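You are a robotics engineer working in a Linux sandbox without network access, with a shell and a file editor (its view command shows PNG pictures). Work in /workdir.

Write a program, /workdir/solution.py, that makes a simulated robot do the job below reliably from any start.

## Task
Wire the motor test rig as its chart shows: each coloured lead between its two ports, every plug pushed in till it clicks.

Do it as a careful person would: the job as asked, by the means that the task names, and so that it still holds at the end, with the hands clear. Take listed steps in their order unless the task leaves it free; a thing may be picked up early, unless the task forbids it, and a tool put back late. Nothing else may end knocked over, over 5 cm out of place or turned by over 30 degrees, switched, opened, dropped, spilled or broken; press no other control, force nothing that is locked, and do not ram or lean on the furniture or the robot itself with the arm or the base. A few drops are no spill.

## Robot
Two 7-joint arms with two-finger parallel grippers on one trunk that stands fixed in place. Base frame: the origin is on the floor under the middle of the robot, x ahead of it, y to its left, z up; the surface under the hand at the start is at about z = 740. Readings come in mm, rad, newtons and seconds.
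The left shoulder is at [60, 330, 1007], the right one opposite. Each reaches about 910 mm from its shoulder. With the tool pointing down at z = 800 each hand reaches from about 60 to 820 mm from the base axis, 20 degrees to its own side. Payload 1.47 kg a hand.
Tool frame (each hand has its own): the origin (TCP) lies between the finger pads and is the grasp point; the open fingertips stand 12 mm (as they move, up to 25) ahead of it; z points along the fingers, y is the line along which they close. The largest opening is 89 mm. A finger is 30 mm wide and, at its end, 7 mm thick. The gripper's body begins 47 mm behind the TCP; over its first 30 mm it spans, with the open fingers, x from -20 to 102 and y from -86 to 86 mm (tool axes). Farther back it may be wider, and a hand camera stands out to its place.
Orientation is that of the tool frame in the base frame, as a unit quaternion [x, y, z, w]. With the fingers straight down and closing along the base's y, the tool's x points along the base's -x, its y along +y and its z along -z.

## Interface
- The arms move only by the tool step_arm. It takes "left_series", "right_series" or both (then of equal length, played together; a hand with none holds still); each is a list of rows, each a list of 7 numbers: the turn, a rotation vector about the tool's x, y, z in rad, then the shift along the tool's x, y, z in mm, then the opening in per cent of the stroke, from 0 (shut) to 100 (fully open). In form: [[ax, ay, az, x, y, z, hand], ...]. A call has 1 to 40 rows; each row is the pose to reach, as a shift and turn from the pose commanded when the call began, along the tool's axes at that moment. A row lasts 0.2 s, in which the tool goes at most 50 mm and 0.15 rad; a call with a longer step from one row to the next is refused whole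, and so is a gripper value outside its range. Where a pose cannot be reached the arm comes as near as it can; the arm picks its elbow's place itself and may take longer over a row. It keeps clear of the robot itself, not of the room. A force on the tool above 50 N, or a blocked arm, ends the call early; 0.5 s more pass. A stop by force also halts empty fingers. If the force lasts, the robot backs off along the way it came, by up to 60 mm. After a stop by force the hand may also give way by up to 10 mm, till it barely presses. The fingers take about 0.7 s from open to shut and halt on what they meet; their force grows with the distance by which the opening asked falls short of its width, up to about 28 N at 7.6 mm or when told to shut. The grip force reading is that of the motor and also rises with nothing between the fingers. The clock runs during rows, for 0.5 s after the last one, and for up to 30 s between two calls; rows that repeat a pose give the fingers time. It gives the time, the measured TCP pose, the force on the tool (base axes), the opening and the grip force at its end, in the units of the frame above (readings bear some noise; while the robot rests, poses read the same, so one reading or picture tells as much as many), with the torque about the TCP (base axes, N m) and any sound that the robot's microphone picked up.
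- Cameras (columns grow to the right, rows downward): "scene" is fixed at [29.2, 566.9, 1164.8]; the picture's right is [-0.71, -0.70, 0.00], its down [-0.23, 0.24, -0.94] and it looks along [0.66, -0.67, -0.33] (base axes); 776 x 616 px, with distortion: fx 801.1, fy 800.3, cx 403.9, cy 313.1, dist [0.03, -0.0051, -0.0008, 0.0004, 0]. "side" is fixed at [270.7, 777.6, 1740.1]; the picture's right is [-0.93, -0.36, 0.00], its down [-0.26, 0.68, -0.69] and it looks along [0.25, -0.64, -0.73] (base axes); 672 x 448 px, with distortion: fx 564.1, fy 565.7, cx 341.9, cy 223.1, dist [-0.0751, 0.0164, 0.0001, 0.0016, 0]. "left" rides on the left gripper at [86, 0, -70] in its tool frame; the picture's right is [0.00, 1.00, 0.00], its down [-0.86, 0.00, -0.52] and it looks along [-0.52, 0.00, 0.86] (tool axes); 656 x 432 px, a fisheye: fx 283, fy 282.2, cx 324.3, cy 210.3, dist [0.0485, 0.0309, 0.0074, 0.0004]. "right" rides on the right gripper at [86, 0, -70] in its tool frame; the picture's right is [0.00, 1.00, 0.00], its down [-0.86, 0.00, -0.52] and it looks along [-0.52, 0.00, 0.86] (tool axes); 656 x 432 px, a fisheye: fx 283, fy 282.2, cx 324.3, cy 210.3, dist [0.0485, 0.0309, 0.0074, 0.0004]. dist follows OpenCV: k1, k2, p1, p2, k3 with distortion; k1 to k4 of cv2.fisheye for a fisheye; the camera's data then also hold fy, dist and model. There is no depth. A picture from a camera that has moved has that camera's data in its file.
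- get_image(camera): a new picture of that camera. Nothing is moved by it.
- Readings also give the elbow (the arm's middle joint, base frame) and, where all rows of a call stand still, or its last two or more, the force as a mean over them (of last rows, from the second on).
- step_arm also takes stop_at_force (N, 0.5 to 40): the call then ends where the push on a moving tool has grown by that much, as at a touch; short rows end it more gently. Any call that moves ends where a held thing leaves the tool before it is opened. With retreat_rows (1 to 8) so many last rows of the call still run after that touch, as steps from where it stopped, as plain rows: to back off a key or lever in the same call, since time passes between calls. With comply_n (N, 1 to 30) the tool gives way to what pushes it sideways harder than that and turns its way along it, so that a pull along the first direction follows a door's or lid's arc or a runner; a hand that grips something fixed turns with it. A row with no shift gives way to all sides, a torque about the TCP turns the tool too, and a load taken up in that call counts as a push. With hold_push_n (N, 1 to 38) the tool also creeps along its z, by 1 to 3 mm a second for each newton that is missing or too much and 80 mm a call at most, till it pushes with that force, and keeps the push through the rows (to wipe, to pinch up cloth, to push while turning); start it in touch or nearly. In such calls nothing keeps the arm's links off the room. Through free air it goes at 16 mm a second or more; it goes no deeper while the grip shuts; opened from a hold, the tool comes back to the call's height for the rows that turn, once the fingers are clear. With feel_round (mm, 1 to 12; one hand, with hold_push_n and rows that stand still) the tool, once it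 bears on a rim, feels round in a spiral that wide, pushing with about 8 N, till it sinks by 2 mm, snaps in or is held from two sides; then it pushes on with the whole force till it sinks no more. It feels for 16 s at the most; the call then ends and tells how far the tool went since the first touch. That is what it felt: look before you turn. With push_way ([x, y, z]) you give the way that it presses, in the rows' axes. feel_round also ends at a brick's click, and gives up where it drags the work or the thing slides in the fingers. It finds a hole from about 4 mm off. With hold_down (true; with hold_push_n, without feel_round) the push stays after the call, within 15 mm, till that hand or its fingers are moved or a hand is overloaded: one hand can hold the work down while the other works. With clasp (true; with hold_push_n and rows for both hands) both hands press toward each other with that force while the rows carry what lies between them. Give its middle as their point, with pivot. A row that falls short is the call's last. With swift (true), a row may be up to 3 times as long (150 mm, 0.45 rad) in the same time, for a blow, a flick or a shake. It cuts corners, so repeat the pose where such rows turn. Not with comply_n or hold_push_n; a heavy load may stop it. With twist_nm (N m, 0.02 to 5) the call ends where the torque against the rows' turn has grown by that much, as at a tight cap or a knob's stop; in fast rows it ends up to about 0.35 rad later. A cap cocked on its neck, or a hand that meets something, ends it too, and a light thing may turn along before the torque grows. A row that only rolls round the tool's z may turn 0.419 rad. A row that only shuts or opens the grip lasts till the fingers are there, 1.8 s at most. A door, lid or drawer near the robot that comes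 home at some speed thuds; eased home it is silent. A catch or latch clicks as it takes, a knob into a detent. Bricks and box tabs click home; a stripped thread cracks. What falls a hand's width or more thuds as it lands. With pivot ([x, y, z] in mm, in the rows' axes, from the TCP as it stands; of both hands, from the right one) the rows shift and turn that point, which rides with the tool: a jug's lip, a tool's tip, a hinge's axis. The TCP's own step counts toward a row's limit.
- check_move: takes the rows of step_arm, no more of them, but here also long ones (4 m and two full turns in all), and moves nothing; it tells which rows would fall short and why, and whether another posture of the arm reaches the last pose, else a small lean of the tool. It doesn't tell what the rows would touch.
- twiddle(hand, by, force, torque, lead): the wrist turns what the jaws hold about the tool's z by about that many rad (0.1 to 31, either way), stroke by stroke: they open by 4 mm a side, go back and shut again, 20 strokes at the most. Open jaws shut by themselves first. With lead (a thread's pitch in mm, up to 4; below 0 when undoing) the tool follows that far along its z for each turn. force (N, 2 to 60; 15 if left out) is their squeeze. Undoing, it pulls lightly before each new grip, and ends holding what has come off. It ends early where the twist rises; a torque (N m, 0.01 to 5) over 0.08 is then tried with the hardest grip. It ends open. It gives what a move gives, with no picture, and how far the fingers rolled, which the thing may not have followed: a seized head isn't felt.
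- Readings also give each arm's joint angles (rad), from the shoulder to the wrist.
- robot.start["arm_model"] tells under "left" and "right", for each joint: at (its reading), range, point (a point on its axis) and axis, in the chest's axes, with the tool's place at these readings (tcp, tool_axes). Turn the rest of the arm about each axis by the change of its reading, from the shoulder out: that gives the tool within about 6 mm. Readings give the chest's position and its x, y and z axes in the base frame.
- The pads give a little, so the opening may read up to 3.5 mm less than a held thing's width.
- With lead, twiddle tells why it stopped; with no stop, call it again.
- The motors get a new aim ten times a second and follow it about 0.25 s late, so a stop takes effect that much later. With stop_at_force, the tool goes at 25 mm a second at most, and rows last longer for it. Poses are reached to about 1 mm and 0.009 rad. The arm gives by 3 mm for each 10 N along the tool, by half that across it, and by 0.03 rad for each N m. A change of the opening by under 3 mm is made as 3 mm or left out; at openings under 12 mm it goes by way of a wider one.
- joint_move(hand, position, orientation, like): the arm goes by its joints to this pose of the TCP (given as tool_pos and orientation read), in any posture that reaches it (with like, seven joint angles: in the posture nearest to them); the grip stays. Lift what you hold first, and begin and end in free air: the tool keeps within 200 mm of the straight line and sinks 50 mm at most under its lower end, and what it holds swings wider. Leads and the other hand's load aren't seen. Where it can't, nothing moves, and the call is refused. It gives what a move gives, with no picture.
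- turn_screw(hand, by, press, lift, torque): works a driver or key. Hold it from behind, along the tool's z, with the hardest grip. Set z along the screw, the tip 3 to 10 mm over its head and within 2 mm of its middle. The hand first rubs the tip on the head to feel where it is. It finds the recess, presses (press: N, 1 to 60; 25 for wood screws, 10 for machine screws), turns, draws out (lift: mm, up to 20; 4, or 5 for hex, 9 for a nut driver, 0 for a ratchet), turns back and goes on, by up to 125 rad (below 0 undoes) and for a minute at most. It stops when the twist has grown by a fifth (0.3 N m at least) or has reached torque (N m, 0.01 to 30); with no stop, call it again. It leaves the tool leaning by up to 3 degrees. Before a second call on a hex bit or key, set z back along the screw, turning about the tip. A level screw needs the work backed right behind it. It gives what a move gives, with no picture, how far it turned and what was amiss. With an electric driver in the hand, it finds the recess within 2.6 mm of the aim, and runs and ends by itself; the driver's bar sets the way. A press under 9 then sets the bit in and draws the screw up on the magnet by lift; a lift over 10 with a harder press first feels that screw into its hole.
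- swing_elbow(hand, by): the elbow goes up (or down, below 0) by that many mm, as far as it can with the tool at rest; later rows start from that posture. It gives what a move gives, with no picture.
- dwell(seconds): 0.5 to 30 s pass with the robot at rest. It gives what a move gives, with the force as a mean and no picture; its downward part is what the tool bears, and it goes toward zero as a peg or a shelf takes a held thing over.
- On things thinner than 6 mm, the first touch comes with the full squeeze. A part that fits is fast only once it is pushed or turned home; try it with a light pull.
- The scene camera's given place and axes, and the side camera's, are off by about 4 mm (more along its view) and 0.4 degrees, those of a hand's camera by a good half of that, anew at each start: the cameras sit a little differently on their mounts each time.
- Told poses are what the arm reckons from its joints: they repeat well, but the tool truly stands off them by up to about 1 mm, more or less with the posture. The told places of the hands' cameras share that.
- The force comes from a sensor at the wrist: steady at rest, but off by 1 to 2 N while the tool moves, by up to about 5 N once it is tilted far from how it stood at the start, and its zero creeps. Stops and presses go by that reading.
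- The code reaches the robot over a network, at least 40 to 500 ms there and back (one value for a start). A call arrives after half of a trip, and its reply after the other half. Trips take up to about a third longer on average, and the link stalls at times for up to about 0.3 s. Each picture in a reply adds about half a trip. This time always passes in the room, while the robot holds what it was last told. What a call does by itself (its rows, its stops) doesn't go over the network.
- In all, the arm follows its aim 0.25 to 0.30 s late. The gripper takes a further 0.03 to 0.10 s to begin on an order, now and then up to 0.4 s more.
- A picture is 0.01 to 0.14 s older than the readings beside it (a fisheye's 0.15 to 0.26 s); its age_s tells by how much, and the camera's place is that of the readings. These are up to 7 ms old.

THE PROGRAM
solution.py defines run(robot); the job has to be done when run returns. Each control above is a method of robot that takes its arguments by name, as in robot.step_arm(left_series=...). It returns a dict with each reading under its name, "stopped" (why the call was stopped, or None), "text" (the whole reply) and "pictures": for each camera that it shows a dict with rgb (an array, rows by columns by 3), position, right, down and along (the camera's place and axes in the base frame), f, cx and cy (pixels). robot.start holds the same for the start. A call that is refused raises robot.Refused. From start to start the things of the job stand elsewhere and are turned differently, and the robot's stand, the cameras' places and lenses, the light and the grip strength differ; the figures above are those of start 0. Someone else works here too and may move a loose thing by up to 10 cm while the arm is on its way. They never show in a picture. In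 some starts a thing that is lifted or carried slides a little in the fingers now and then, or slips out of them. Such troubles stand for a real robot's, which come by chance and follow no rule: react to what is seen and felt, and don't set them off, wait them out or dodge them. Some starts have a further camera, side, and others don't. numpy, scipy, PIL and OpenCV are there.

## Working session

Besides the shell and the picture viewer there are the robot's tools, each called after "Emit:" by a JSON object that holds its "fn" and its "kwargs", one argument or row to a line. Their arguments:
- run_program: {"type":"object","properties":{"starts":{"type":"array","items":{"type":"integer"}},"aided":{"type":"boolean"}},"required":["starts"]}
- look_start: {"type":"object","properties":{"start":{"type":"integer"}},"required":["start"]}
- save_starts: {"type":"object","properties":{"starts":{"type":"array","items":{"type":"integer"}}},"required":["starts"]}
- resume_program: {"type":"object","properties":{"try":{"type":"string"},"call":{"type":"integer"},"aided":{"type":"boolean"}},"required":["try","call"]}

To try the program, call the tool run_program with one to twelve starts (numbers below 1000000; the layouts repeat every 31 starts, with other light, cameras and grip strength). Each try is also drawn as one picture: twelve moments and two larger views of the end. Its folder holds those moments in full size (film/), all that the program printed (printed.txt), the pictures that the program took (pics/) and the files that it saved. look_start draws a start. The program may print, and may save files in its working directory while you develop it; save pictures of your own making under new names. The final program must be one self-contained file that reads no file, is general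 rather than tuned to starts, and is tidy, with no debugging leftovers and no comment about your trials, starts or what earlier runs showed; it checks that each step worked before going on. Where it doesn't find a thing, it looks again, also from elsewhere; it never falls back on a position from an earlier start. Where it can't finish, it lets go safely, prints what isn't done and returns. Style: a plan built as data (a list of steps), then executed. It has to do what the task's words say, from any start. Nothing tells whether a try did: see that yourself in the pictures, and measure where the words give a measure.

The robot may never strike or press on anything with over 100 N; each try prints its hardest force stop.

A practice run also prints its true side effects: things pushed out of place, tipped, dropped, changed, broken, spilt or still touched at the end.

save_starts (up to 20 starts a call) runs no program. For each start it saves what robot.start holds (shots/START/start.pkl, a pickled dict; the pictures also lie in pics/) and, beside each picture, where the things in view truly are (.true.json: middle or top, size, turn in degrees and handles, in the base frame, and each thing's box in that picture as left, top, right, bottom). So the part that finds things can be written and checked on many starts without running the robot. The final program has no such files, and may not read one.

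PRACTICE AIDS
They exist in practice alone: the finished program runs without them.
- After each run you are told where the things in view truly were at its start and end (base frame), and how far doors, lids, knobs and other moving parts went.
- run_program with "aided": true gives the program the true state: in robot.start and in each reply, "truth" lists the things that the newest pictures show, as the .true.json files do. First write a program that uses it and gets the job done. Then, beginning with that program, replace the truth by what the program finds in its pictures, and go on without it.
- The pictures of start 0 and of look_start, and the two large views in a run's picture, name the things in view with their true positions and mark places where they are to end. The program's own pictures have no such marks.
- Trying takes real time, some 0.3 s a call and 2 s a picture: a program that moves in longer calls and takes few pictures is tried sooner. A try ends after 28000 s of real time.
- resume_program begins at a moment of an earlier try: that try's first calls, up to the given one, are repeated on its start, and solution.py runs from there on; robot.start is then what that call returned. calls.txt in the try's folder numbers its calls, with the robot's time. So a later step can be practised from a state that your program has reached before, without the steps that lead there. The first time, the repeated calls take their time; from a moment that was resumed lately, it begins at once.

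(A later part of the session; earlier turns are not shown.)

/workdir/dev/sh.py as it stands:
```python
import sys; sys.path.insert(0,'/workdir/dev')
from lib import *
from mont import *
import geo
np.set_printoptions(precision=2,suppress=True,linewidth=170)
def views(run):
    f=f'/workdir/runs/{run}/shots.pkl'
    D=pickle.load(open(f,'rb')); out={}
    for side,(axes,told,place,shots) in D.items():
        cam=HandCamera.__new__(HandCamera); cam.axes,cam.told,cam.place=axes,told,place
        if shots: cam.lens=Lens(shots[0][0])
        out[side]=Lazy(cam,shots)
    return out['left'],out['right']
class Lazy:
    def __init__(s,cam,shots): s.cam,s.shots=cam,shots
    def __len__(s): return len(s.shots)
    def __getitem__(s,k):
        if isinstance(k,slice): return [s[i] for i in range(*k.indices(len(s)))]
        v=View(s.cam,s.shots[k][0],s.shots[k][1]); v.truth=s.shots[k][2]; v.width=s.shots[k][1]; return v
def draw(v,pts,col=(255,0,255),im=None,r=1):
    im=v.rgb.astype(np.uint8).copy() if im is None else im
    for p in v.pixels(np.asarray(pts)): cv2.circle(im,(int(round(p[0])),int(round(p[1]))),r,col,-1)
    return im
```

```bash
cd /workdir; cat src/10_view.py src/20_rig.py
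```

```text
# ---------------------------------------------------------------- pictures
class Lens:
    """A hand's fisheye camera; it turns points in the camera's axes into pixels and back."""

    def __init__(self, picture):
        self.focal = np.array([picture["f"], picture["fy"]])
        self.centre = np.array([picture["cx"], picture["cy"]])
        self.dist = np.asarray(picture["dist"], float)
        rows, columns = picture["rgb"].shape[:2]
        plane = (np.stack(np.meshgrid(np.arange(columns), np.arange(rows)), -1) - self.centre) / self.focal
        radius = np.maximum(np.linalg.norm(plane, axis=-1), 1e-9)
        angles = np.linspace(0.0, 1.5, 600)
        angle = np.interp(radius, self._bend(angles), angles)
        self.rays = np.dstack([plane * (np.sin(angle) / radius)[..., None], np.cos(angle)])
        self.field = angle < 1.06

    def _bend(self, angle):
        return angle * np.polyval(np.r_[self.dist[::-1], 1.0], angle * angle)

    def pixels(self, points):
        radius = np.maximum(np.hypot(points[..., 0], points[..., 1]), 1e-9)
        bent = self._bend(np.minimum(np.arctan2(radius, points[..., 2]), 1.5))
        return points[..., :2] * (bent / radius)[..., None] * self.focal + self.centre


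def lookup(image, pixels):
    """Interpolated values of a picture at any array of pixels; 0 outside it."""
    flat = pixels.reshape(-1, 2).astype(np.float32)
    padded = np.pad(flat, ((0, -len(flat) % 1024), (0, 0))).reshape(-1, 1024, 2)
    values = cv2.remap(image, padded, None, cv2.INTER_LINEAR)
    return values.reshape((-1,) + image.shape[2:])[:len(flat)].reshape(pixels.shape[:-1] + image.shape[2:])


def picture_axes(picture):
    return np.array([picture["right"], picture["down"], picture["along"]], float)


class HandCamera:
    """The camera on a hand, with its place on the mount."""

    def __init__(self, picture, tool_pos, tool_rot):
        self.lens = Lens(picture)
        self.axes = tool_rot.inv().apply(picture_axes(picture))
        self.told = tool_rot.inv().apply(picture["position"] - tool_pos)
        self.place = self.told.copy()

    def pixels(self, tool_points, place=None):
        return self.lens.pixels((tool_points - (self.place if place is None else place)) @ self.axes.T)

    def calibrate(self, pictures):
        """Find the camera's place on the hand from the outline of the open fingers."""
        grey = np.mean([picture["rgb"][..., 1] for picture in pictures], axis=0).astype(np.float32)
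        grey = np.log(cv2.GaussianBlur(grey, (0, 0), 1.0) + 5.0)
        points, normals = [], []
        for (first, last, normal), side in itertools.product(FINGER_EDGES, (1, -1)):
            points.append(np.linspace(first, last, 12) * (1, side, 1))
            normals.append(np.tile(np.multiply(normal, (0.7, 0.7 * side, 0.7)), (12, 1)))
        points, normals = np.vstack(points), np.vstack(normals)

        def contrast(place):
            outside = lookup(grey, self.pixels(points + normals, place))
            return np.clip(outside - lookup(grey, self.pixels(points - normals, place)), -0.3, 0.6).mean(-1)

        places = self.told + grid(span(-8, 8, 1), span(-7, 7, 1), span(-8, 8, 1))
        self.place = climb(contrast, places[contrast(places[:, None]).argmax()], (0.5, 0.5, 0.5))

    def unhidden(self, opening):
        """The pixels that the hand itself does not cover."""
        half, tip = opening / 2, tip_ahead(opening)
        parts = [grid((-17, 17), (half - 1, half + 10), (tip + 1.5, tip - 45)),
                 grid((-14, 14), (half - 1, half + 22), (tip - 29, tip - 60)),
                 np.vstack([grid((-14, 16), (half - 1, half + 24), (tip - 38, tip - 55)),
                            grid((-14, 16), (4, 38 + 0.55 * half), (-44, -48))])]
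        hidden = np.zeros(self.lens.field.shape, np.uint8)
        for part, side in itertools.product(parts, (1, -1)):
            outline = np.round(self.pixels(part * (1, side, 1))).astype(np.int32)
            cv2.fillConvexPoly(hidden, cv2.convexHull(outline), 1)
        hidden[int(self.pixels(np.array([30.0, 0.0, -43.0]))[1]):] = 1
        return self.lens.field & (cv2.dilate(hidden, np.ones((3, 3), np.uint8)) == 0)


class View:
    """One picture of a hand's camera, sorted into the table and the five colours of the leads."""

    def __init__(self, camera, picture, opening):
        self.lens = camera.lens
        self.axes = picture_axes(picture)
        self.tool_axes = self.axes.T @ camera.axes
        self.tool_pos = picture["position"] - self.tool_axes @ camera.told
        self.origin = self.tool_pos + self.tool_axes @ camera.place
        self.seen = camera.unhidden(opening).astype(np.float32)
        self.rgb = picture["rgb"].astype(np.float32)
        self.grey = np.log(cv2.GaussianBlur(self.rgb.mean(-1), (0, 0), 0.5) + 6.0)
        self._sort_colours()

    def _sort_colours(self):
        """Colours are judged against the green of the table round them, which takes out light and colour cast."""
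        smooth = cv2.GaussianBlur(self.rgb, (0, 0), 0.7) + 4.0
        logs = np.log(cv2.GaussianBlur(smooth, (0, 0), 0.8))
        tint = logs[..., ::2] - logs[..., 1:2]
        rays = self.lens.rays[::4, ::4] @ self.axes
        ground = self.origin + rays * ((TABLE - self.origin[2]) / np.minimum(rays[..., 2], -1e-3))[..., None]
        bench = (self.seen[::4, ::4] > 0) & (ground[..., 0] > 250) & (ground[..., 0] < 690) & (abs(ground[..., 1]) < 450)
        tint = tint - np.median(tint[::4, ::4][bench], axis=0)
        table = cv2.erode((abs(tint).max(-1) < 0.15) * self.seen, np.ones((3, 3), np.uint8))

        def around(image):
            small = cv2.resize(image, None, fx=0.125, fy=0.125, interpolation=cv2.INTER_AREA)
            small = cv2.GaussianBlur(small, (0, 0), 3.0) + 0.02 * cv2.GaussianBlur(small, (0, 0), 15.0)
            return cv2.resize(small, image.shape[1::-1]) + 1e-9

        self.ratio = smooth * around(table)[..., None] / around(smooth * table[..., None])
        red, green, blue = np.moveaxis(self.ratio, -1, 0)
        redness, blueness = np.log(red / green), np.log(blue / green)
        yellowish = ramp(-blueness, 0.1, 0.3)
        reddish = ramp(redness, 0.55, 0.8) * ramp(blueness + 0.4 * redness, -0.1, 0.2)
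        bluish = ramp(blueness - redness, 0.1, 0.3)
        greyish = (1 - yellowish) * (1 - reddish) * (1 - bluish)
        tinge = np.log(cv2.GaussianBlur(0.75 * red + 0.25 * blue, (0, 0), 0.7) / cv2.GaussianBlur(green, (0, 0), 0.7))
        maps = {"yellow": ramp((red + green) / 2 - blue, 0.2, 1.1) * yellowish * (1 - reddish),
                "red": ramp(red - green, 0.3, 1.3) * reddish,
                "blue": ramp(blue - red, 0.2, 0.9) * bluish,
                "white": ramp(green + np.minimum(tinge, 0.3), 1.25, 1.95) * ramp(tinge, 0.08, 0.2) * greyish,
                "black": (ramp(1 - green + np.minimum(tinge, 0.3), 0.22, 0.6) * ramp(tinge, 0.03, 0.13)
                          * ramp(red, 1.35, 1.05) * greyish)}
        maps["thing"] = np.maximum.reduce([ramp(tinge, 0.12, 0.26), ramp(blueness - redness, 0.2, 0.45), *maps.values()])
        self.maps = {name: (image * self.seen).astype(np.float32) for name, image in maps.items()}

    def pixels(self, points):
        return self.lens.pixels((points - self.origin) @ self.axes.T)


def colours_at(views, points, names):
    """How much of each colour the views show at these points, and how many of the views see them."""
    totals, count = {name: 0.0 for name in names}, 0.0
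    for view in views:
        pixels = view.pixels(points)
        count = count + lookup(view.seen, pixels)
        for name in names:
            totals[name] = totals[name] + lookup(view.maps[name], pixels)
    return {name: total / np.maximum(count, 0.5) for name, total in totals.items()}, count


# ---------------------------------------------------------------- the rig and its chart
@dataclass
class Rig:
    """The place of the leftmost port, and the yaw of the way into the ports."""
    origin: np.ndarray
    yaw: float

    def point(self, depth=0.0, along=0.0, height=0.0):
        inward, left = heading(self.yaw)
        return (self.origin + np.multiply.outer(depth, inward) - np.multiply.outer(along, left)
                + np.multiply.outer(height, UP))

    def local(self, points):
        inward, left = heading(self.yaw)
        return (points - self.origin) @ np.array([inward, -left, UP]).T

    def off_boxes(self, points, margin):
        depth, along, _ = np.moveaxis(self.local(points), -1, 0)
        return (depth < -margin) | (along < BOXES[0][0] - 30.0) | (along > BOXES[-1][1] + 30.0)


def find_boxes(views):
    """The rig's rough place from the colours of its boxes, or None."""
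    marks = []
    for first, last, colour in BOXES:
        for along in np.linspace(first + 6, last - 6, 4):
            marks += [((0, along, -32), "thing", 1), ((-9, along, -PORT_HEIGHT), "thing", -1)]
            if colour:
                marks += [((0, along, height), colour, 1) for height in (-8, 8)]
        if colour:
            marks += [((0, along, height), colour, -1) for along in (first - 7, last + 7) for height in (-8, 8)]
    local, signs = np.array([m[0] for m in marks], float), np.array([m[2] for m in marks])
    names = np.array([m[1] for m in marks])

    def match(places, yaw):
        points = Rig(np.array([0.0, 0.0, TABLE + PORT_HEIGHT]), yaw).point(*local.T) + places[:, None]
        found, _ = colours_at(views, points, set(names))
        return sum((found[name] * signs)[:, names == name].sum(1) for name in found) / (signs > 0).sum()

    places = grid(span(600, 800, 5), span(0, 380, 5), [0])
    score, place, yaw = max(((s.max(), places[s.argmax()], yaw) for yaw in span(-9, 9, 3) for s in [match(places, yaw)]),
                            key=lambda found: found[0])
    x, y, yaw = climb(lambda p: match(np.array([[p[0], p[1], 0.0]]), p[2])[0], (place[0], place[1], yaw), (3, 3, 1))
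    return Rig(np.array([x, y, TABLE + PORT_HEIGHT]), yaw) if score > 0.3 else None


def hole_contrast(views, rig, shifts):
    """How much darker the ports' holes are than their rims, for each shift of the rig and each port."""
    turn = np.radians(span(0, 330, 30))
    total, count = 0.0, 0.0
    for view in views:
        grey = []
        for radii in (PORT_RADIUS[:, None] + 0.8, PORT_RADIUS[:, None] * 0.45):
            ring = rig.point(0.0, PORT_ALONG[:, None] + radii * np.cos(turn), radii * np.sin(turn))
            grey.append(lookup(view.grey, view.pixels(ring + shifts[:, None, None])))
        middle = rig.point(along=PORT_ALONG)
        weight = (lookup(view.seen, view.pixels(middle + shifts[:, None])) > 0.99) * (
            200.0 / np.linalg.norm(middle - view.origin, axis=-1)) ** 4
        step = np.clip(grey[0] - grey[1].mean(-1, keepdims=True), -0.5, 0.8)
        total, count = total + weight * (step.mean(-1) - 0.5 * step.std(-1)), count + weight
    return total / np.maximum(count, 0.3)


def find_ports(views, rough):
    """The rig's exact place from the holes of its ports, or None."""
    middle = PORT_ALONG[-1] / 2

    def turned(yaw):
        return Rig(rough.point(along=middle) + middle * heading(yaw)[1], yaw)

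    shifts = grid(span(-10, 10, 1), span(-8, 8, 1), [0])
    _, shift, yaw = max(((s.max(), shifts[s.argmax()], yaw) for yaw in rough.yaw + span(-2, 2, 0.4)
                         for s in [hole_contrast(views, turned(yaw), shifts).sum(1)]), key=lambda found: found[0])
    x, y, yaw = climb(lambda p: hole_contrast(views, turned(p[2]), np.array([[p[0], p[1], 0.0]])).sum(),
                      (*shift[:2], yaw), (0.7, 0.7, 0.2))
    rig = Rig(turned(yaw).origin + (x, y, 0.0), yaw)
    holes = hole_contrast(views, rig, np.zeros((1, 3)))[0]
    print("  holes", holes.round(2), rig.origin, round(yaw, 2))  # DEV
    return rig if (holes > 0.05).sum() >= 5 else None


def chart_inks(view, rig):
    """What the line from each port of the chart takes from the paper's colour, and whether the view sees it."""
    us, vs, lean = span(-20, 500, 1), span(-50, 50, 2), np.radians(CHART_LEAN)
    v, u = np.meshgrid(vs, us, indexing="ij")
    pixels = view.pixels(rig.point(CHART_DEPTH + v * np.sin(lean), u, CHART_HEIGHT + v * np.cos(lean)))
    board = ndimage.uniform_filter(lookup(view.rgb, pixels), (9, 3, 1))
    seen = ndimage.minimum_filter(lookup(view.seen, pixels), (9, 27)) > 0.99
    paper = np.minimum(np.roll(board, 12, axis=1), np.roll(board, -12, axis=1))
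    seen &= paper.min(-1) > 0.6 * np.percentile(board.min(-1), 80)
    ink = (1.0 - board / np.maximum(paper, 1.0)) * seen[..., None]
    fits = grid(span(15, 100, 1), span(0.74, 0.83, 0.004))
    columns = np.round(fits[:, :1] + fits[:, 1:] * PORT_ALONG - us[0]).astype(int)
    score = np.clip(ink.max(-1), 0.0, 1.0)[:, columns].sum(-1)
    row, fit = np.unravel_index(score.argmax(), score.shape)
    print("  chart", vs[row], fits[fit], score.max().round(2))  # DEV
    return ink[row, columns[fit]], seen[row, columns[fit]] & (score.max() > 2.0)


def read_chart(views, rig):
    """The two ports of each colour, or None if the views leave a doubt."""
    readings = [chart_inks(view, rig) for view in views]
    colours = []
    for port in range(len(PORT_ALONG)):
        inks = [ink[port] for ink, seen in readings if seen[port]]
        if not inks:
            return None
        ink = np.mean(inks, axis=0)
        print("  ink", ink.round(2))  # DEV
        colours.append("white" if ink.max() < 0.27 else max(INKS, key=lambda name: ink @ unit(np.array(INKS[name]))))
    chart = {colour: tuple(port for port, name in enumerate(colours) if name == colour) for colour in COLOURS}
    return chart if all(len(ports) == 2 for ports in chart.values()) else None
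```

```bash
cd /workdir; cat src/30_plug.py src/35_cord.py; cat dev/lg.sh dev/tr.py dev/build.py; nproc
```

```text
# ---------------------------------------------------------------- plugs
@dataclass
class Plug:
    """A plug: the middle of its body, the yaw of its pin and how well the pictures bear it out."""
    colour: str
    place: np.ndarray
    yaw: float
    match: float = 0.0
    room: float = np.inf

    def point(self, ahead=0.0, left=0.0, up=0.0):
        forward, sideways = heading(self.yaw)
        return (self.place + np.multiply.outer(ahead, forward) + np.multiply.outer(left, sideways)
                + np.multiply.outer(up, UP))

    def __str__(self):
        return "%s plug at (%.0f, %.0f, %.0f), yaw %.0f" % (self.colour, *self.place, self.yaw) + " m%.2f" % self.match


def outline(origin, rays, place, axis, colour, blur):
    """How much of each ray meets a plug's body, boot and pin, and how far along the axis it passes."""
    cosine = rays @ axis
    sine = np.sqrt(np.maximum(1 - cosine ** 2, 1e-6))
    offset = origin - place
    across = abs(rays @ np.cross(offset, axis)) / sine
    along = (offset @ axis - cosine * (rays @ offset)) / sine ** 2

    def cylinder(radius, first, last):
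        reach = np.sqrt(np.maximum(radius ** 2 - across ** 2, 0.0)) * abs(cosine) / sine
        depth = np.minimum(radius - across, np.minimum(along + reach - first, last - along + reach) * sine)
        return ramp(depth, -blur, blur)

    body = cylinder(BODY_RADIUS, -BODY_HALF, BODY_HALF)
    boot = cylinder(BOOT_RADIUS, BOOT_END, -BODY_HALF)
    pin = cylinder(PIN_RADIUS[colour], BODY_HALF, BODY_HALF + PIN_LENGTH[colour])
    boot, pin = np.where(cosine > 0, boot, boot * (1 - body)), np.where(cosine > 0, pin * (1 - body), pin)
    return body * (1 - boot) * (1 - pin), boot, pin, along, across


def plug_match(views, rig, plug):
    """A function that tells how well a plug of this colour near this place agrees with the views (1 at best)."""
    patches, least = [], 1.0
    for view in views:
        rays = view.lens.rays @ view.axes
        way = plug.place - view.origin
        distance = np.linalg.norm(way)
        near = (rays @ (way / distance) > np.cos(34.0 / distance)) & (view.seen > 0)
        ground = view.origin + rays[near] * ((TABLE - view.origin[2]) / np.minimum(rays[near][:, 2:], -1e-3))
        near[near] = rig.off_boxes(ground, 1.0)
        if near.sum() > 0.3 * np.pi * (34.0 / distance * view.lens.focal[0]) ** 2:
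            own, black = view.maps[plug.colour][near], view.maps["black"][near]
            other = np.maximum.reduce([view.maps[name][near] for name in COLOURS if name not in (plug.colour, "black")])
            patches.append((view.origin, rays[near], own, black, other, 1.2 * distance / view.lens.focal[0]))
            least += 200.0 * (view.lens.focal[0] / distance) ** 2

    def match(place, axis):
        gain = size = 0.0
        for origin, rays, own, black, other, blur in patches:
            body, boot, pin, along, across = outline(origin, rays, place, axis, plug.colour, blur)
            rim = (ramp(across, 10.0, 9.0) * ramp(along, BOOT_END - 1, BOOT_END + 2) * ramp(along, 32.0, 30.0)
                   * (1 - body - boot - pin))
            gain += (body * (2 * own + 0.7 * other - 1) + boot * (2 * black + 0.7 * other - 1) - rim * own).sum()
            if plug.colour == "black":
                gain -= (pin * own).sum() * 0.3
            else:
                gain -= ((boot + pin) * own).sum()
            size += (body + boot).sum()
        return gain / max(size, least)

    return match


def fit_plug(views, rig, guess):
    match = plug_match(views, rig, guess)
    x, y, yaw = climb(lambda p: match(np.array([p[0], p[1], guess.place[2]]), heading(p[2])[0]),
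                      (*guess.place[:2], guess.yaw), (1.5, 1.5, 4))
    place = np.array([x, y, guess.place[2]])
    return Plug(guess.colour, place, wrap(yaw), match(place, heading(yaw)[0]))


def plug_in_port(view, rig, port, colour):
    """The plug that stands in a port as a view from above shows it, or None."""
    home = Plug(colour, rig.point(-BODY_HALF, PORT_ALONG[port]), rig.yaw)
    match, inward = plug_match([view], rig, home), heading(rig.yaw)[0]
    places = home.point(*grid(span(-12, 3, 1.5), (-2, 0, 2)).T)
    plug = fit_plug([view], rig, Plug(colour, max(places, key=lambda place: match(place, inward)), rig.yaw))
    depth, along, _ = rig.local(plug.place)
    print("  port", port, plug, "gap %.1f side %.1f" % (-BODY_HALF - depth, along - PORT_ALONG[port]))  # DEV
    inside = depth > -BODY_HALF - PIN_LENGTH[colour] and abs(along - PORT_ALONG[port]) < 5.0
    return plug if plug.match > 0.25 and inside and abs(wrap(plug.yaw - rig.yaw)) < 15.0 else None


def find_plugs(views, rig, colour):
    """The plugs of this colour that lie on the table, the surest first."""
    xs, ys = rig.origin[0] + span(-440, 30, 1.5), rig.origin[1] - span(-165, WALL_ALONG - 30, 1.5)
    points = grid(xs, ys, [LYING])
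    found, _ = colours_at(views, points, [colour])
    plan = (found[colour] * rig.off_boxes(points, 5.0)).reshape(len(xs), len(ys)).astype(np.float32)
    thick = cv2.GaussianBlur(cv2.erode(cv2.GaussianBlur(plan, (0, 0), 0.8), np.ones((3, 3), np.uint8)), (0, 0), 3.0)
    peaks = np.argwhere((thick == ndimage.maximum_filter(thick, 13)) & (thick > 0.25))
    peaks = sorted(peaks, key=lambda peak: -thick[tuple(peak)])[:8]

    body, flanks = grid(span(-11, 11, 3.7), (-3.5, 0, 3.5)), grid(span(-10, 10, 5), (-10, 10))
    boot, waist, front = grid((-21, -18), (-1.5, 1.5)), grid((-23, -20), (-7.5, 7.5)), grid((20, 24, 33, 37), (-4, 0, 4))
    cord = grid((-29, -33, -37), [0])
    marks = np.vstack([body, flanks, boot, waist, front, cord])
    own = np.concatenate([np.full(len(part), weight / len(part)) for part, weight in (
        (body, 1.0), (flanks, -0.5), (boot, 0.0 if colour == "black" else -0.3), (waist, -0.3), (front, -0.6), (cord, 0.3))])
    dark = np.concatenate([np.zeros(len(body) + len(flanks)), np.full(len(boot), 0.3 / len(boot)),
                           np.zeros(len(waist) + len(front) + len(cord))])
    plugs = []
    for row, column in peaks:
        places = grid(xs[row] + span(-8, 8, 2), ys[column] + span(-8, 8, 2), [LYING])
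        yaws = span(0, 352, 8)
        offsets = np.array([Plug(colour, np.zeros(3), yaw).point(*marks.T) for yaw in yaws])
        found, _ = colours_at(views, places[:, None, None] + offsets, {colour, "black"})
        score = found[colour] @ own + found["black"] @ dark
        place, yaw = np.unravel_index(score.argmax(), score.shape)
        if score.max() > 0.4:
            plugs.append(fit_plug(views, rig, Plug(colour, places[place], yaws[yaw])))
    kept = []
    for plug in sorted(plugs, key=lambda plug: -plug.match):
        possible = rig.off_boxes(plug.point(np.array([BOOT_END, BODY_HALF + PIN_LENGTH[colour]])), -4.0).all()
        if plug.match > 0.15 and possible and not any(overlap(plug, other) for other in kept):
            kept.append(plug)
    return kept


def overlap(one, other):
    marks = span(-12, 12, 4)
    return np.linalg.norm(one.point(marks)[:, None] - other.point(marks), axis=-1).min() < 7.0


# ---------------------------------------------------------------- cords
def trace_cord(views, plug, length):
    """Points 4 mm apart on the middle line of the cord that leaves a plug, as far as it can be followed."""
    turns = np.radians(span(-24, 24, 6))
    paths, bearings, scores = plug.point(BOOT_END)[None, None], np.radians([plug.yaw + 180.0]), np.zeros(1)
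    for count in range(1, int(length / 4) + 1):
        bearings = (bearings[:, None] + turns).ravel()
        forward = np.stack([np.cos(bearings), np.sin(bearings), 0 * bearings], -1)
        points = np.repeat(paths[:, -1], len(turns), axis=0) + 4.0 * forward
        points[:, 2] = max(TABLE + CORD_RADIUS, LYING - 0.5 * count)
        samples = points[:, None] + np.cross(UP, forward)[:, None] * np.array([-1.5, 0.0, 1.5])[:, None]
        shown = colours_at(views, samples, [plug.colour])[0][plug.colour].mean(1)
        scores = (scores[:, None] - 2.0 * turns ** 2).ravel() + shown
        order = np.argsort(-scores)
        cells = np.round(np.c_[points[order, :2] / 1.5, bearings[order] / 0.15])
        keep = order[np.sort(np.unique(cells, axis=0, return_index=True)[1])[:150]]
        paths = np.concatenate([paths[keep // len(turns)], points[keep, None]], axis=1)
        bearings, scores = bearings[keep], scores[keep]
    shown = colours_at(views, paths[0], [plug.colour])[0][plug.colour]
    path = paths[0, :np.argmax(np.cumsum(shown - 0.2)) + 1]
    path[1:-1] = (path[:-2] + 2 * path[1:-1] + path[2:]) / 4
    return path


def distances(points, others):
    return np.linalg.norm(points[:, None, :2] - others[:, :2], axis=-1)


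def hanging_loop(rig, ports):
    """Where a lead will roughly hang once it is plugged in."""
    first, last = PORT_ALONG[list(ports)]
    turn = np.radians(span(0, 180, 3))
    depth = 0.45 * np.sqrt(max(CORD_LENGTH ** 2 - (last - first) ** 2, 0.0))
    return rig.point(BOOT_END - BODY_HALF - depth * np.sin(turn), (first + last - (last - first) * np.cos(turn)) / 2, 0 * turn)


def best_order(views, rig, chart, plugs):
    """The order of the leads in which the fewest are dragged along, hemmed in or covered by those before them."""
    bodies, lines, shown = {}, {}, {}
    for colour in COLOURS:
        bodies[colour] = [plug.point(span(-20, 14, 4)) for plug in plugs[colour]]
        cords = [trace_cord(views, plug, CORD_LENGTH / 2) for plug in plugs[colour]]
        lines[colour] = np.vstack(bodies[colour] + cords + [np.full((1, 3), 1e4 * (1 + len(lines)))])
        values = colours_at(views, lines[colour], [colour])[0][colour]
        shown[colour] = values / max(np.median(values), 0.1)
    harm = {}
    for first, later in itertools.permutations(COLOURS, 2):
        gaps = distances(lines[first], lines[later])
        crossings = np.argwhere((gaps < 3.0) & (gaps == ndimage.minimum_filter(gaps, 7)))
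        beneath = any(shown[first][one] < shown[later][other] for one, other in crossings)
        hemmed_in = sum(distances(body, lines[later]).min() < 19.0 for body in bodies[first])
        covered = sum(ramp(distances(body, hanging_loop(rig, chart[first])).min(), 30.0, 12.0) for body in bodies[later])
        harm[first, later] = 3.0 * beneath + hemmed_in + covered
        if harm[first, later] > 0.5: print("  harm", first, later, beneath, hemmed_in, round(covered, 1))  # DEV
    return min(itertools.permutations(COLOURS), key=lambda order: sum(map(harm.get, itertools.combinations(order, 2))))


def side_room(view, line, radius):
    """How far the table is bare on both sides of each point on the middle line of a thing of this radius."""
    sideways = np.cross(UP, unit(np.gradient(line * (1, 1, 0), axis=0)))
    offsets = span(4.5, 30, 0.5)
    rooms = []
    for sign in (1, -1):
        pixels = view.pixels(line[:, None] + sign * sideways[:, None] * offsets[:, None])
        taken = (lookup(view.maps["thing"], pixels) > 0.55) | (lookup(view.seen, pixels) < 0.5)
        taken &= offsets >= np.reshape(radius, (-1, 1)) + 4.0
        rooms.append(np.where(taken.any(1), offsets[taken.argmax(1)], offsets[-1]))
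    return np.minimum(*rooms)


def open_ground(view, plug, cord):
    """A function that tells how far points are from all that the view shows, leaving out one plug and its cord."""
    cell, low = 1.5, plug.place[:2] - (330.0, 270.0)
    xs, ys = low[0] + span(0, 450, cell), low[1] + span(0, 540, cell)
    taken = lookup(view.maps["thing"], view.pixels(grid(xs, ys, [LYING]))) > 0.55
    taken = taken.reshape(len(xs), len(ys)).astype(np.uint8)
    for line, radius in ((plug.point(span(BOOT_END, 26, 5)), BODY_RADIUS), (cord, CORD_RADIUS)):
        corners = np.round((line[:, 1::-1] - low[::-1]) / cell).astype(np.int32)
        cv2.polylines(taken, [corners], False, 0, int(2 * (radius + 3.0) / cell))
    taken = cv2.morphologyEx(taken, cv2.MORPH_OPEN, np.ones((2, 2), np.uint8))
    gaps = np.minimum(cell * cv2.distanceTransform(1 - taken, cv2.DIST_L2, 3), 40.0)
    return lambda points: lookup(gaps, (points[..., 1::-1] - low[::-1]) / cell)


def dragged(plug, spot, length, shifts):
    """Where a plug ends and which way it points, for each shift of a spot this far along its cord.

    A short piece of cord carries the plug along stiffly; a longer one first straightens and then tows it."""
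    boot, nose = (np.tile(plug.point(ahead), (len(shifts), 1)) for ahead in (BOOT_END, 4.0))
    if length < 20.0:
        return plug.place + shifts, unit(nose - boot)
    for share in np.linspace(0.05, 1.0, 20):
        leash = spot + share * shifts - boot
        boot = boot + leash * np.maximum(1.0 - length / np.linalg.norm(leash, axis=1, keepdims=True), 0.0)
        nose = boot + (4.0 - BOOT_END) * unit(nose - boot)
    return boot - BOOT_END * unit(nose - boot), unit(nose - boot)


#!/bin/bash
# compact log: only decisions and presses
f=$(ls -d /workdir/runs/$1/log.txt | head -1)
grep -v "^  ink\|^  chart\|^  harm\|^  see\|^  holes" $f | awk '/^    t/{ if ($0 ~ /heard|first touch|leaves|left the|slip|force above|blocked/) {print substr($0,1,60) substr($0,index($0,"{"))}; next} {print}' | sed "s/'the \(left\|right\) tool went since the first touch'/went/" | cut -c1-170
# tr.py RUN : the true places of standing plugs in each shot
from sh import *
import sys
L,R=views(sys.argv[1])
for S,n in ((L,'l'),(R,'r')):
    last={}
    for k,(p,w,T) in enumerate(S.shots):
        if isinstance(T,dict): T=T['things']
        out=[]
        for t in T or []:
            if t['name'].endswith(' plug') and t['centre'][2]>770 and t['centre'][0]>675:
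                key=(t['name'][:2],round(t['centre'][1]/12))
                val=tuple(t['centre'])
                if key not in last or np.abs(np.subtract(val,last[key])).max()>0.15:
                    out.append('%s %s y%.1f t%.1f'%(t['name'][:3],t['centre'],t['yaw'],t['tilt'])); last[key]=val
        if out: print(n+str(k),w,out)
import glob,sys
txt=''.join(open(f).read() for f in sorted(glob.glob('/workdir/src/*.py')))
open('/workdir/dev/lib.py','w').write(txt)
if len(sys.argv)>1:
    if sys.argv[1]=='final':
        txt=''.join(l for l in txt.splitlines(True) if not l.rstrip().endswith('# DEV'))
    elif sys.argv[1]!='dev': txt+=open(sys.argv[1]).read()
    open('/workdir/solution.py','w').write(txt)
2
```

Emit:
{"fn": "run_program", "kwargs": {
  "starts": [2,9,19,21],
  "aided": true
}}

```text
start 2: the program ran to its end; ended at 615 s after 408 calls; force stops 0; side effects: none; picture: runs/017_start2/film.png
truly, at the start (base frame, mm): yellow lead middle [517.0, 104.0, 743.0]; yellow plug middle [628.0, 99.0, 746.0], turned -107.0 degrees; yellow plug middle [612.0, 46.0, 746.0], turned -107.0 degrees; red lead middle [528.0, 222.0, 743.0]; red plug middle [635.0, 248.0, 746.0], turned -91.0 degrees; red plug middle [633.0, 192.0, 746.0], turned -91.0 degrees; black lead middle [452.0, -123.0, 744.0]; black plug middle [550.0, -74.0, 746.0], turned -80.0 degrees; black plug middle [563.0, -139.0, 746.0], turned -82.0 degrees; blue lead middle [468.0, -230.0, 743.0]; blue plug middle [578.0, -212.0, 746.0], turned -95.0 degrees; blue plug middle [573.0, -267.0, 746.0], turned -95.0 degrees; white lead middle [535.0, -70.0, 743.0]; white plug middle [638.0, -30.0, 746.0], turned -83.0 degrees; white plug middle [642.0, -87.0, 746.0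], turned -82.0 degrees
truly, at the end (base frame, mm): yellow lead middle [586.0, 171.0, 760.0]; yellow plug middle [693.0, 205.0, 778.0], turned -90.0 degrees; yellow plug middle [693.0, 138.0, 778.0], turned -90.0 degrees; red lead middle [588.0, 42.0, 759.0]; red plug middle [691.0, 95.0, 777.0], turned -90.0 degrees; red plug middle [691.0, -8.0, 777.0], turned -91.0 degrees; black lead middle [593.0, -30.0, 760.0]; black plug middle [690.0, 52.0, 777.0], turned -90.0 degrees; black plug middle [690.0, -110.0, 777.0], turned -91.0 degrees; blue lead middle [587.0, -180.0, 758.0]; blue plug middle [693.0, -155.0, 778.0], turned -90.0 degrees; blue plug middle [693.0, -212.0, 778.0], turned -90.0 degrees; white lead middle [602.0, -167.0, 764.0]; white plug middle [690.0, -53.0, 777.0], turned -88.0 degrees; white plug middle [691.0, -256.0, 777.0], turned -90.0 degrees; saddle middle [512.0, 415.0, 769.0], turned -90.0 degrees
All five leads are plugged in as the chart shows.

start 9: the program ran to its end; ended at 533 s after 306 calls; force stops 0; side effects: none; picture: runs/017_start9/film.png
truly, at the start (base frame, mm): yellow lead middle [540.0, 10.0, 743.0]; yellow plug middle [642.0, 54.0, 746.0], turned -81.0 degrees; yellow plug middle [651.0, -1.0, 746.0], turned -81.0 degrees; red lead middle [536.0, 126.0, 743.0]; red plug middle [621.0, 194.0, 746.0], turned -66.0 degrees; red plug middle [644.0, 143.0, 746.0], turned -66.0 degrees; black lead middle [510.0, -157.0, 744.0]; black plug middle [624.0, -155.0, 746.0], turned -95.0 degrees; black plug middle [606.0, -196.0, 746.0], turned -98.0 degrees; blue lead middle [563.0, -366.0, 743.0]; blue plug middle [665.0, -321.0, 746.0], turned -81.0 degrees; blue plug middle [674.0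, -377.0, 746.0], turned -81.0 degrees; white lead middle [526.0, -103.0, 743.0]; white plug middle [618.0, -43.0, 746.0], turned -66.0 degrees; white plug middle [635.0, -93.0, 746.0], turned -71.0 degrees; saddle middle [512.0, 365.0, 769.0], turned -90.0 degrees
truly, at the end (base frame, mm): yellow lead middle [587.0, 128.0, 761.0]; yellow plug middle [693.0, 155.0, 778.0], turned -90.0 degrees; yellow plug middle [693.0, 88.0, 778.0], turned -90.0 degrees; red lead middle [634.0, 17.0, 767.0]; red plug middle [690.0, -57.0, 777.0], turned -91.0 degrees; red plug middle [691.0, 45.0, 778.0], turned -90.0 degrees; black lead middle [593.0, -81.0, 758.0]; black plug middle [691.0, 2.0, 778.0], turned -89.0 degrees; black plug middle [691.0, -161.0, 777.0], turned -91.0 degrees; blue lead middle [587.0, -231.0, 760.0]; blue plug middle [693.0, -205.0, 778.0], turned -90.0 degrees; blue plug middle [693.0, -262.0, 778.0], turned -90.0 degrees; white lead middle [603.0, -196.0, 776.0]; white plug middle [691.0, -102.0, 777.0], turned -89.0 degrees; white plug middle [691.0, -306.0, 778.0], turned 89.0 degrees; saddle middle [512.0, 365.0, 769.0], turned -90.0 degrees
All five leads are plugged in as the chart shows.

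start 19: the program ran to its end; ended at 951 s after 487 calls; force stops 0; side effects: none; picture: runs/017_start19/film.png
truly, at the start (base frame, mm): yellow lead middle [500.0, 79.0, 743.0]; yellow plug middle [611.0, 89.0, 746.0], turned -99.0 degrees; yellow plug middle [602.0, 34.0, 746.0], turned -99.0 degrees; red lead middle [552.0, 217.0, 743.0]; red plug middle [645.0, 275.0, 746.0], turned -73.0 degrees; red plug middle [662.0, 221.0, 746.0], turned -73.0 degrees; black lead middle [503.0, -113.0, 743.0]; black plug middle [610.0, -92.0, 746.0], turned -93.0 degrees; black plug middle [606.0, -147.0, 746.0], turned -87.0 degrees; blue lead middle [424.0, -183.0, 744.0]; blue plug middle [511.0, -104.0, 746.0], turned -63.0 degrees; blue plug middle [541.0, -195.0, 746.0], turned -79.0 degrees; white lead middle [538.0, -30.0, 743.0]; white plug middle [644.0, -2.0, 746.0], turned -90.0 degrees; white plug middle [644.0, -58.0, 746.0], turned -90.0 degrees
truly, at the end (base frame, mm): yellow lead middle [589.0, 175.0, 758.0]; yellow plug middle [693.0, 205.0, 778.0], turned -90.0 degrees; yellow plug middle [693.0, 138.0, 778.0], turned -90.0 degrees; red lead middle [588.0, 45.0, 759.0]; red plug middle [691.0, 95.0, 777.0], turned -90.0 degrees; red plug middle [690.0, -8.0, 777.0], turned -90.0 degrees; black lead middle [593.0, -36.0, 758.0]; black plug middle [690.0, 52.0, 777.0], turned -89.0 degrees; black plug middle [691.0, -111.0, 777.0], turned -90.0 degrees; blue lead middle [587.0, -188.0, 759.0]; blue plug middle [693.0, -155.0, 778.0], turned -90.0 degrees; blue plug middle [693.0, -212.0, 778.0], turned -90.0 degrees; white lead middle [598.0, -149.0, 763.0]; white plug middle [691.0, -52.0, 777.0], turned -90.0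 degrees; white plug middle [691.0, -256.0, 778.0], turned -90.0 degrees; saddle middle [512.0, 415.0, 769.0], turned -90.0 degrees
Trying again: the fingers met something beside the white plug at (665, 7, 746), yaw 56 m0.73
Trying again: the fingers met something beside the red plug at (651, 219, 746), yaw 19 m0.74
All five leads are plugged in as the chart shows.

start 21: the program ran to its end; ended at 2980 s after 1838 calls; force stops 0; side effects: none; picture: runs/017_start21/film.png
truly, at the start (base frame, mm): yellow lead middle [496.0, 110.0, 744.0]; yellow plug middle [611.0, 134.0, 746.0], turned -86.0 degrees; yellow plug middle [595.0, 81.0, 747.0], turned -85.0 degrees; red lead middle [540.0, 271.0, 743.0]; red plug middle [649.0, 279.0, 746.0], turned -101.0 degrees; red plug middle [639.0, 224.0, 746.0], turned -101.0 degrees; black lead middle [513.0, -151.0, 743.0]; black plug middle [613.0, -105.0, 746.0], turned -80.0 degrees; black plug middle [623.0, -160.0, 746.0], turned -80.0 degrees; blue lead middle [511.0, -261.0, 743.0]; blue plug middle [608.0, -204.0, 746.0], turned -74.0 degrees; blue plug middle [623.0, -258.0, 746.0], turned -74.0 degrees; white lead middle [529.0, 34.0, 744.0]; white plug middle [633.0, 3.0, 746.0], turned -118.0 degrees; white plug middle [610.0, -40.0, 746.0], turned -123.0 degrees; saddle middle [512.0, 415.0, 769.0], turned -90.0 degrees
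truly, at the end (base frame, mm): yellow lead middle [589.0, 154.0, 759.0]; yellow plug middle [692.0, 205.0, 778.0], turned -90.0 degrees; yellow plug middle [693.0, 138.0, 778.0], turned -90.0 degrees; red lead middle [590.0, 28.0, 761.0]; red plug middle [691.0, 95.0, 778.0], turned -89.0 degrees; red plug middle [691.0, -8.0, 778.0], turned -90.0 degrees; black lead middle [598.0, -17.0, 764.0]; black plug middle [690.0, 53.0, 778.0], turned -91.0 degrees; black plug middle [691.0, -111.0, 777.0], turned -90.0 degrees; blue lead middle [589.0, -189.0, 760.0]; blue plug middle [693.0, -155.0, 778.0], turned -90.0 degrees; blue plug middle [693.0, -212.0, 777.0], turned -91.0 degrees; white lead middle [606.0, -148.0, 767.0]; white plug middle [691.0, -255.0, 777.0], turned -92.0 degrees; white plug middle [691.0, -52.0, 778.0], turned -89.0 degrees; saddle middle [512.0, 415.0, 769.0], turned -90.0 degrees
Trying again: the black plug was lost on its way
wire black: the black lead is not in yet
Trying again: the blue plug did not come along
wire blue: the blue lead is not in yet
Trying again: the fingers met something beside the white plug at (544, -215, 746), yaw -31 m0.75
Trying again: the fingers met something beside the black plug at (524, 11, 746), yaw -52 m0.76
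All five leads are plugged in as the chart shows.
```

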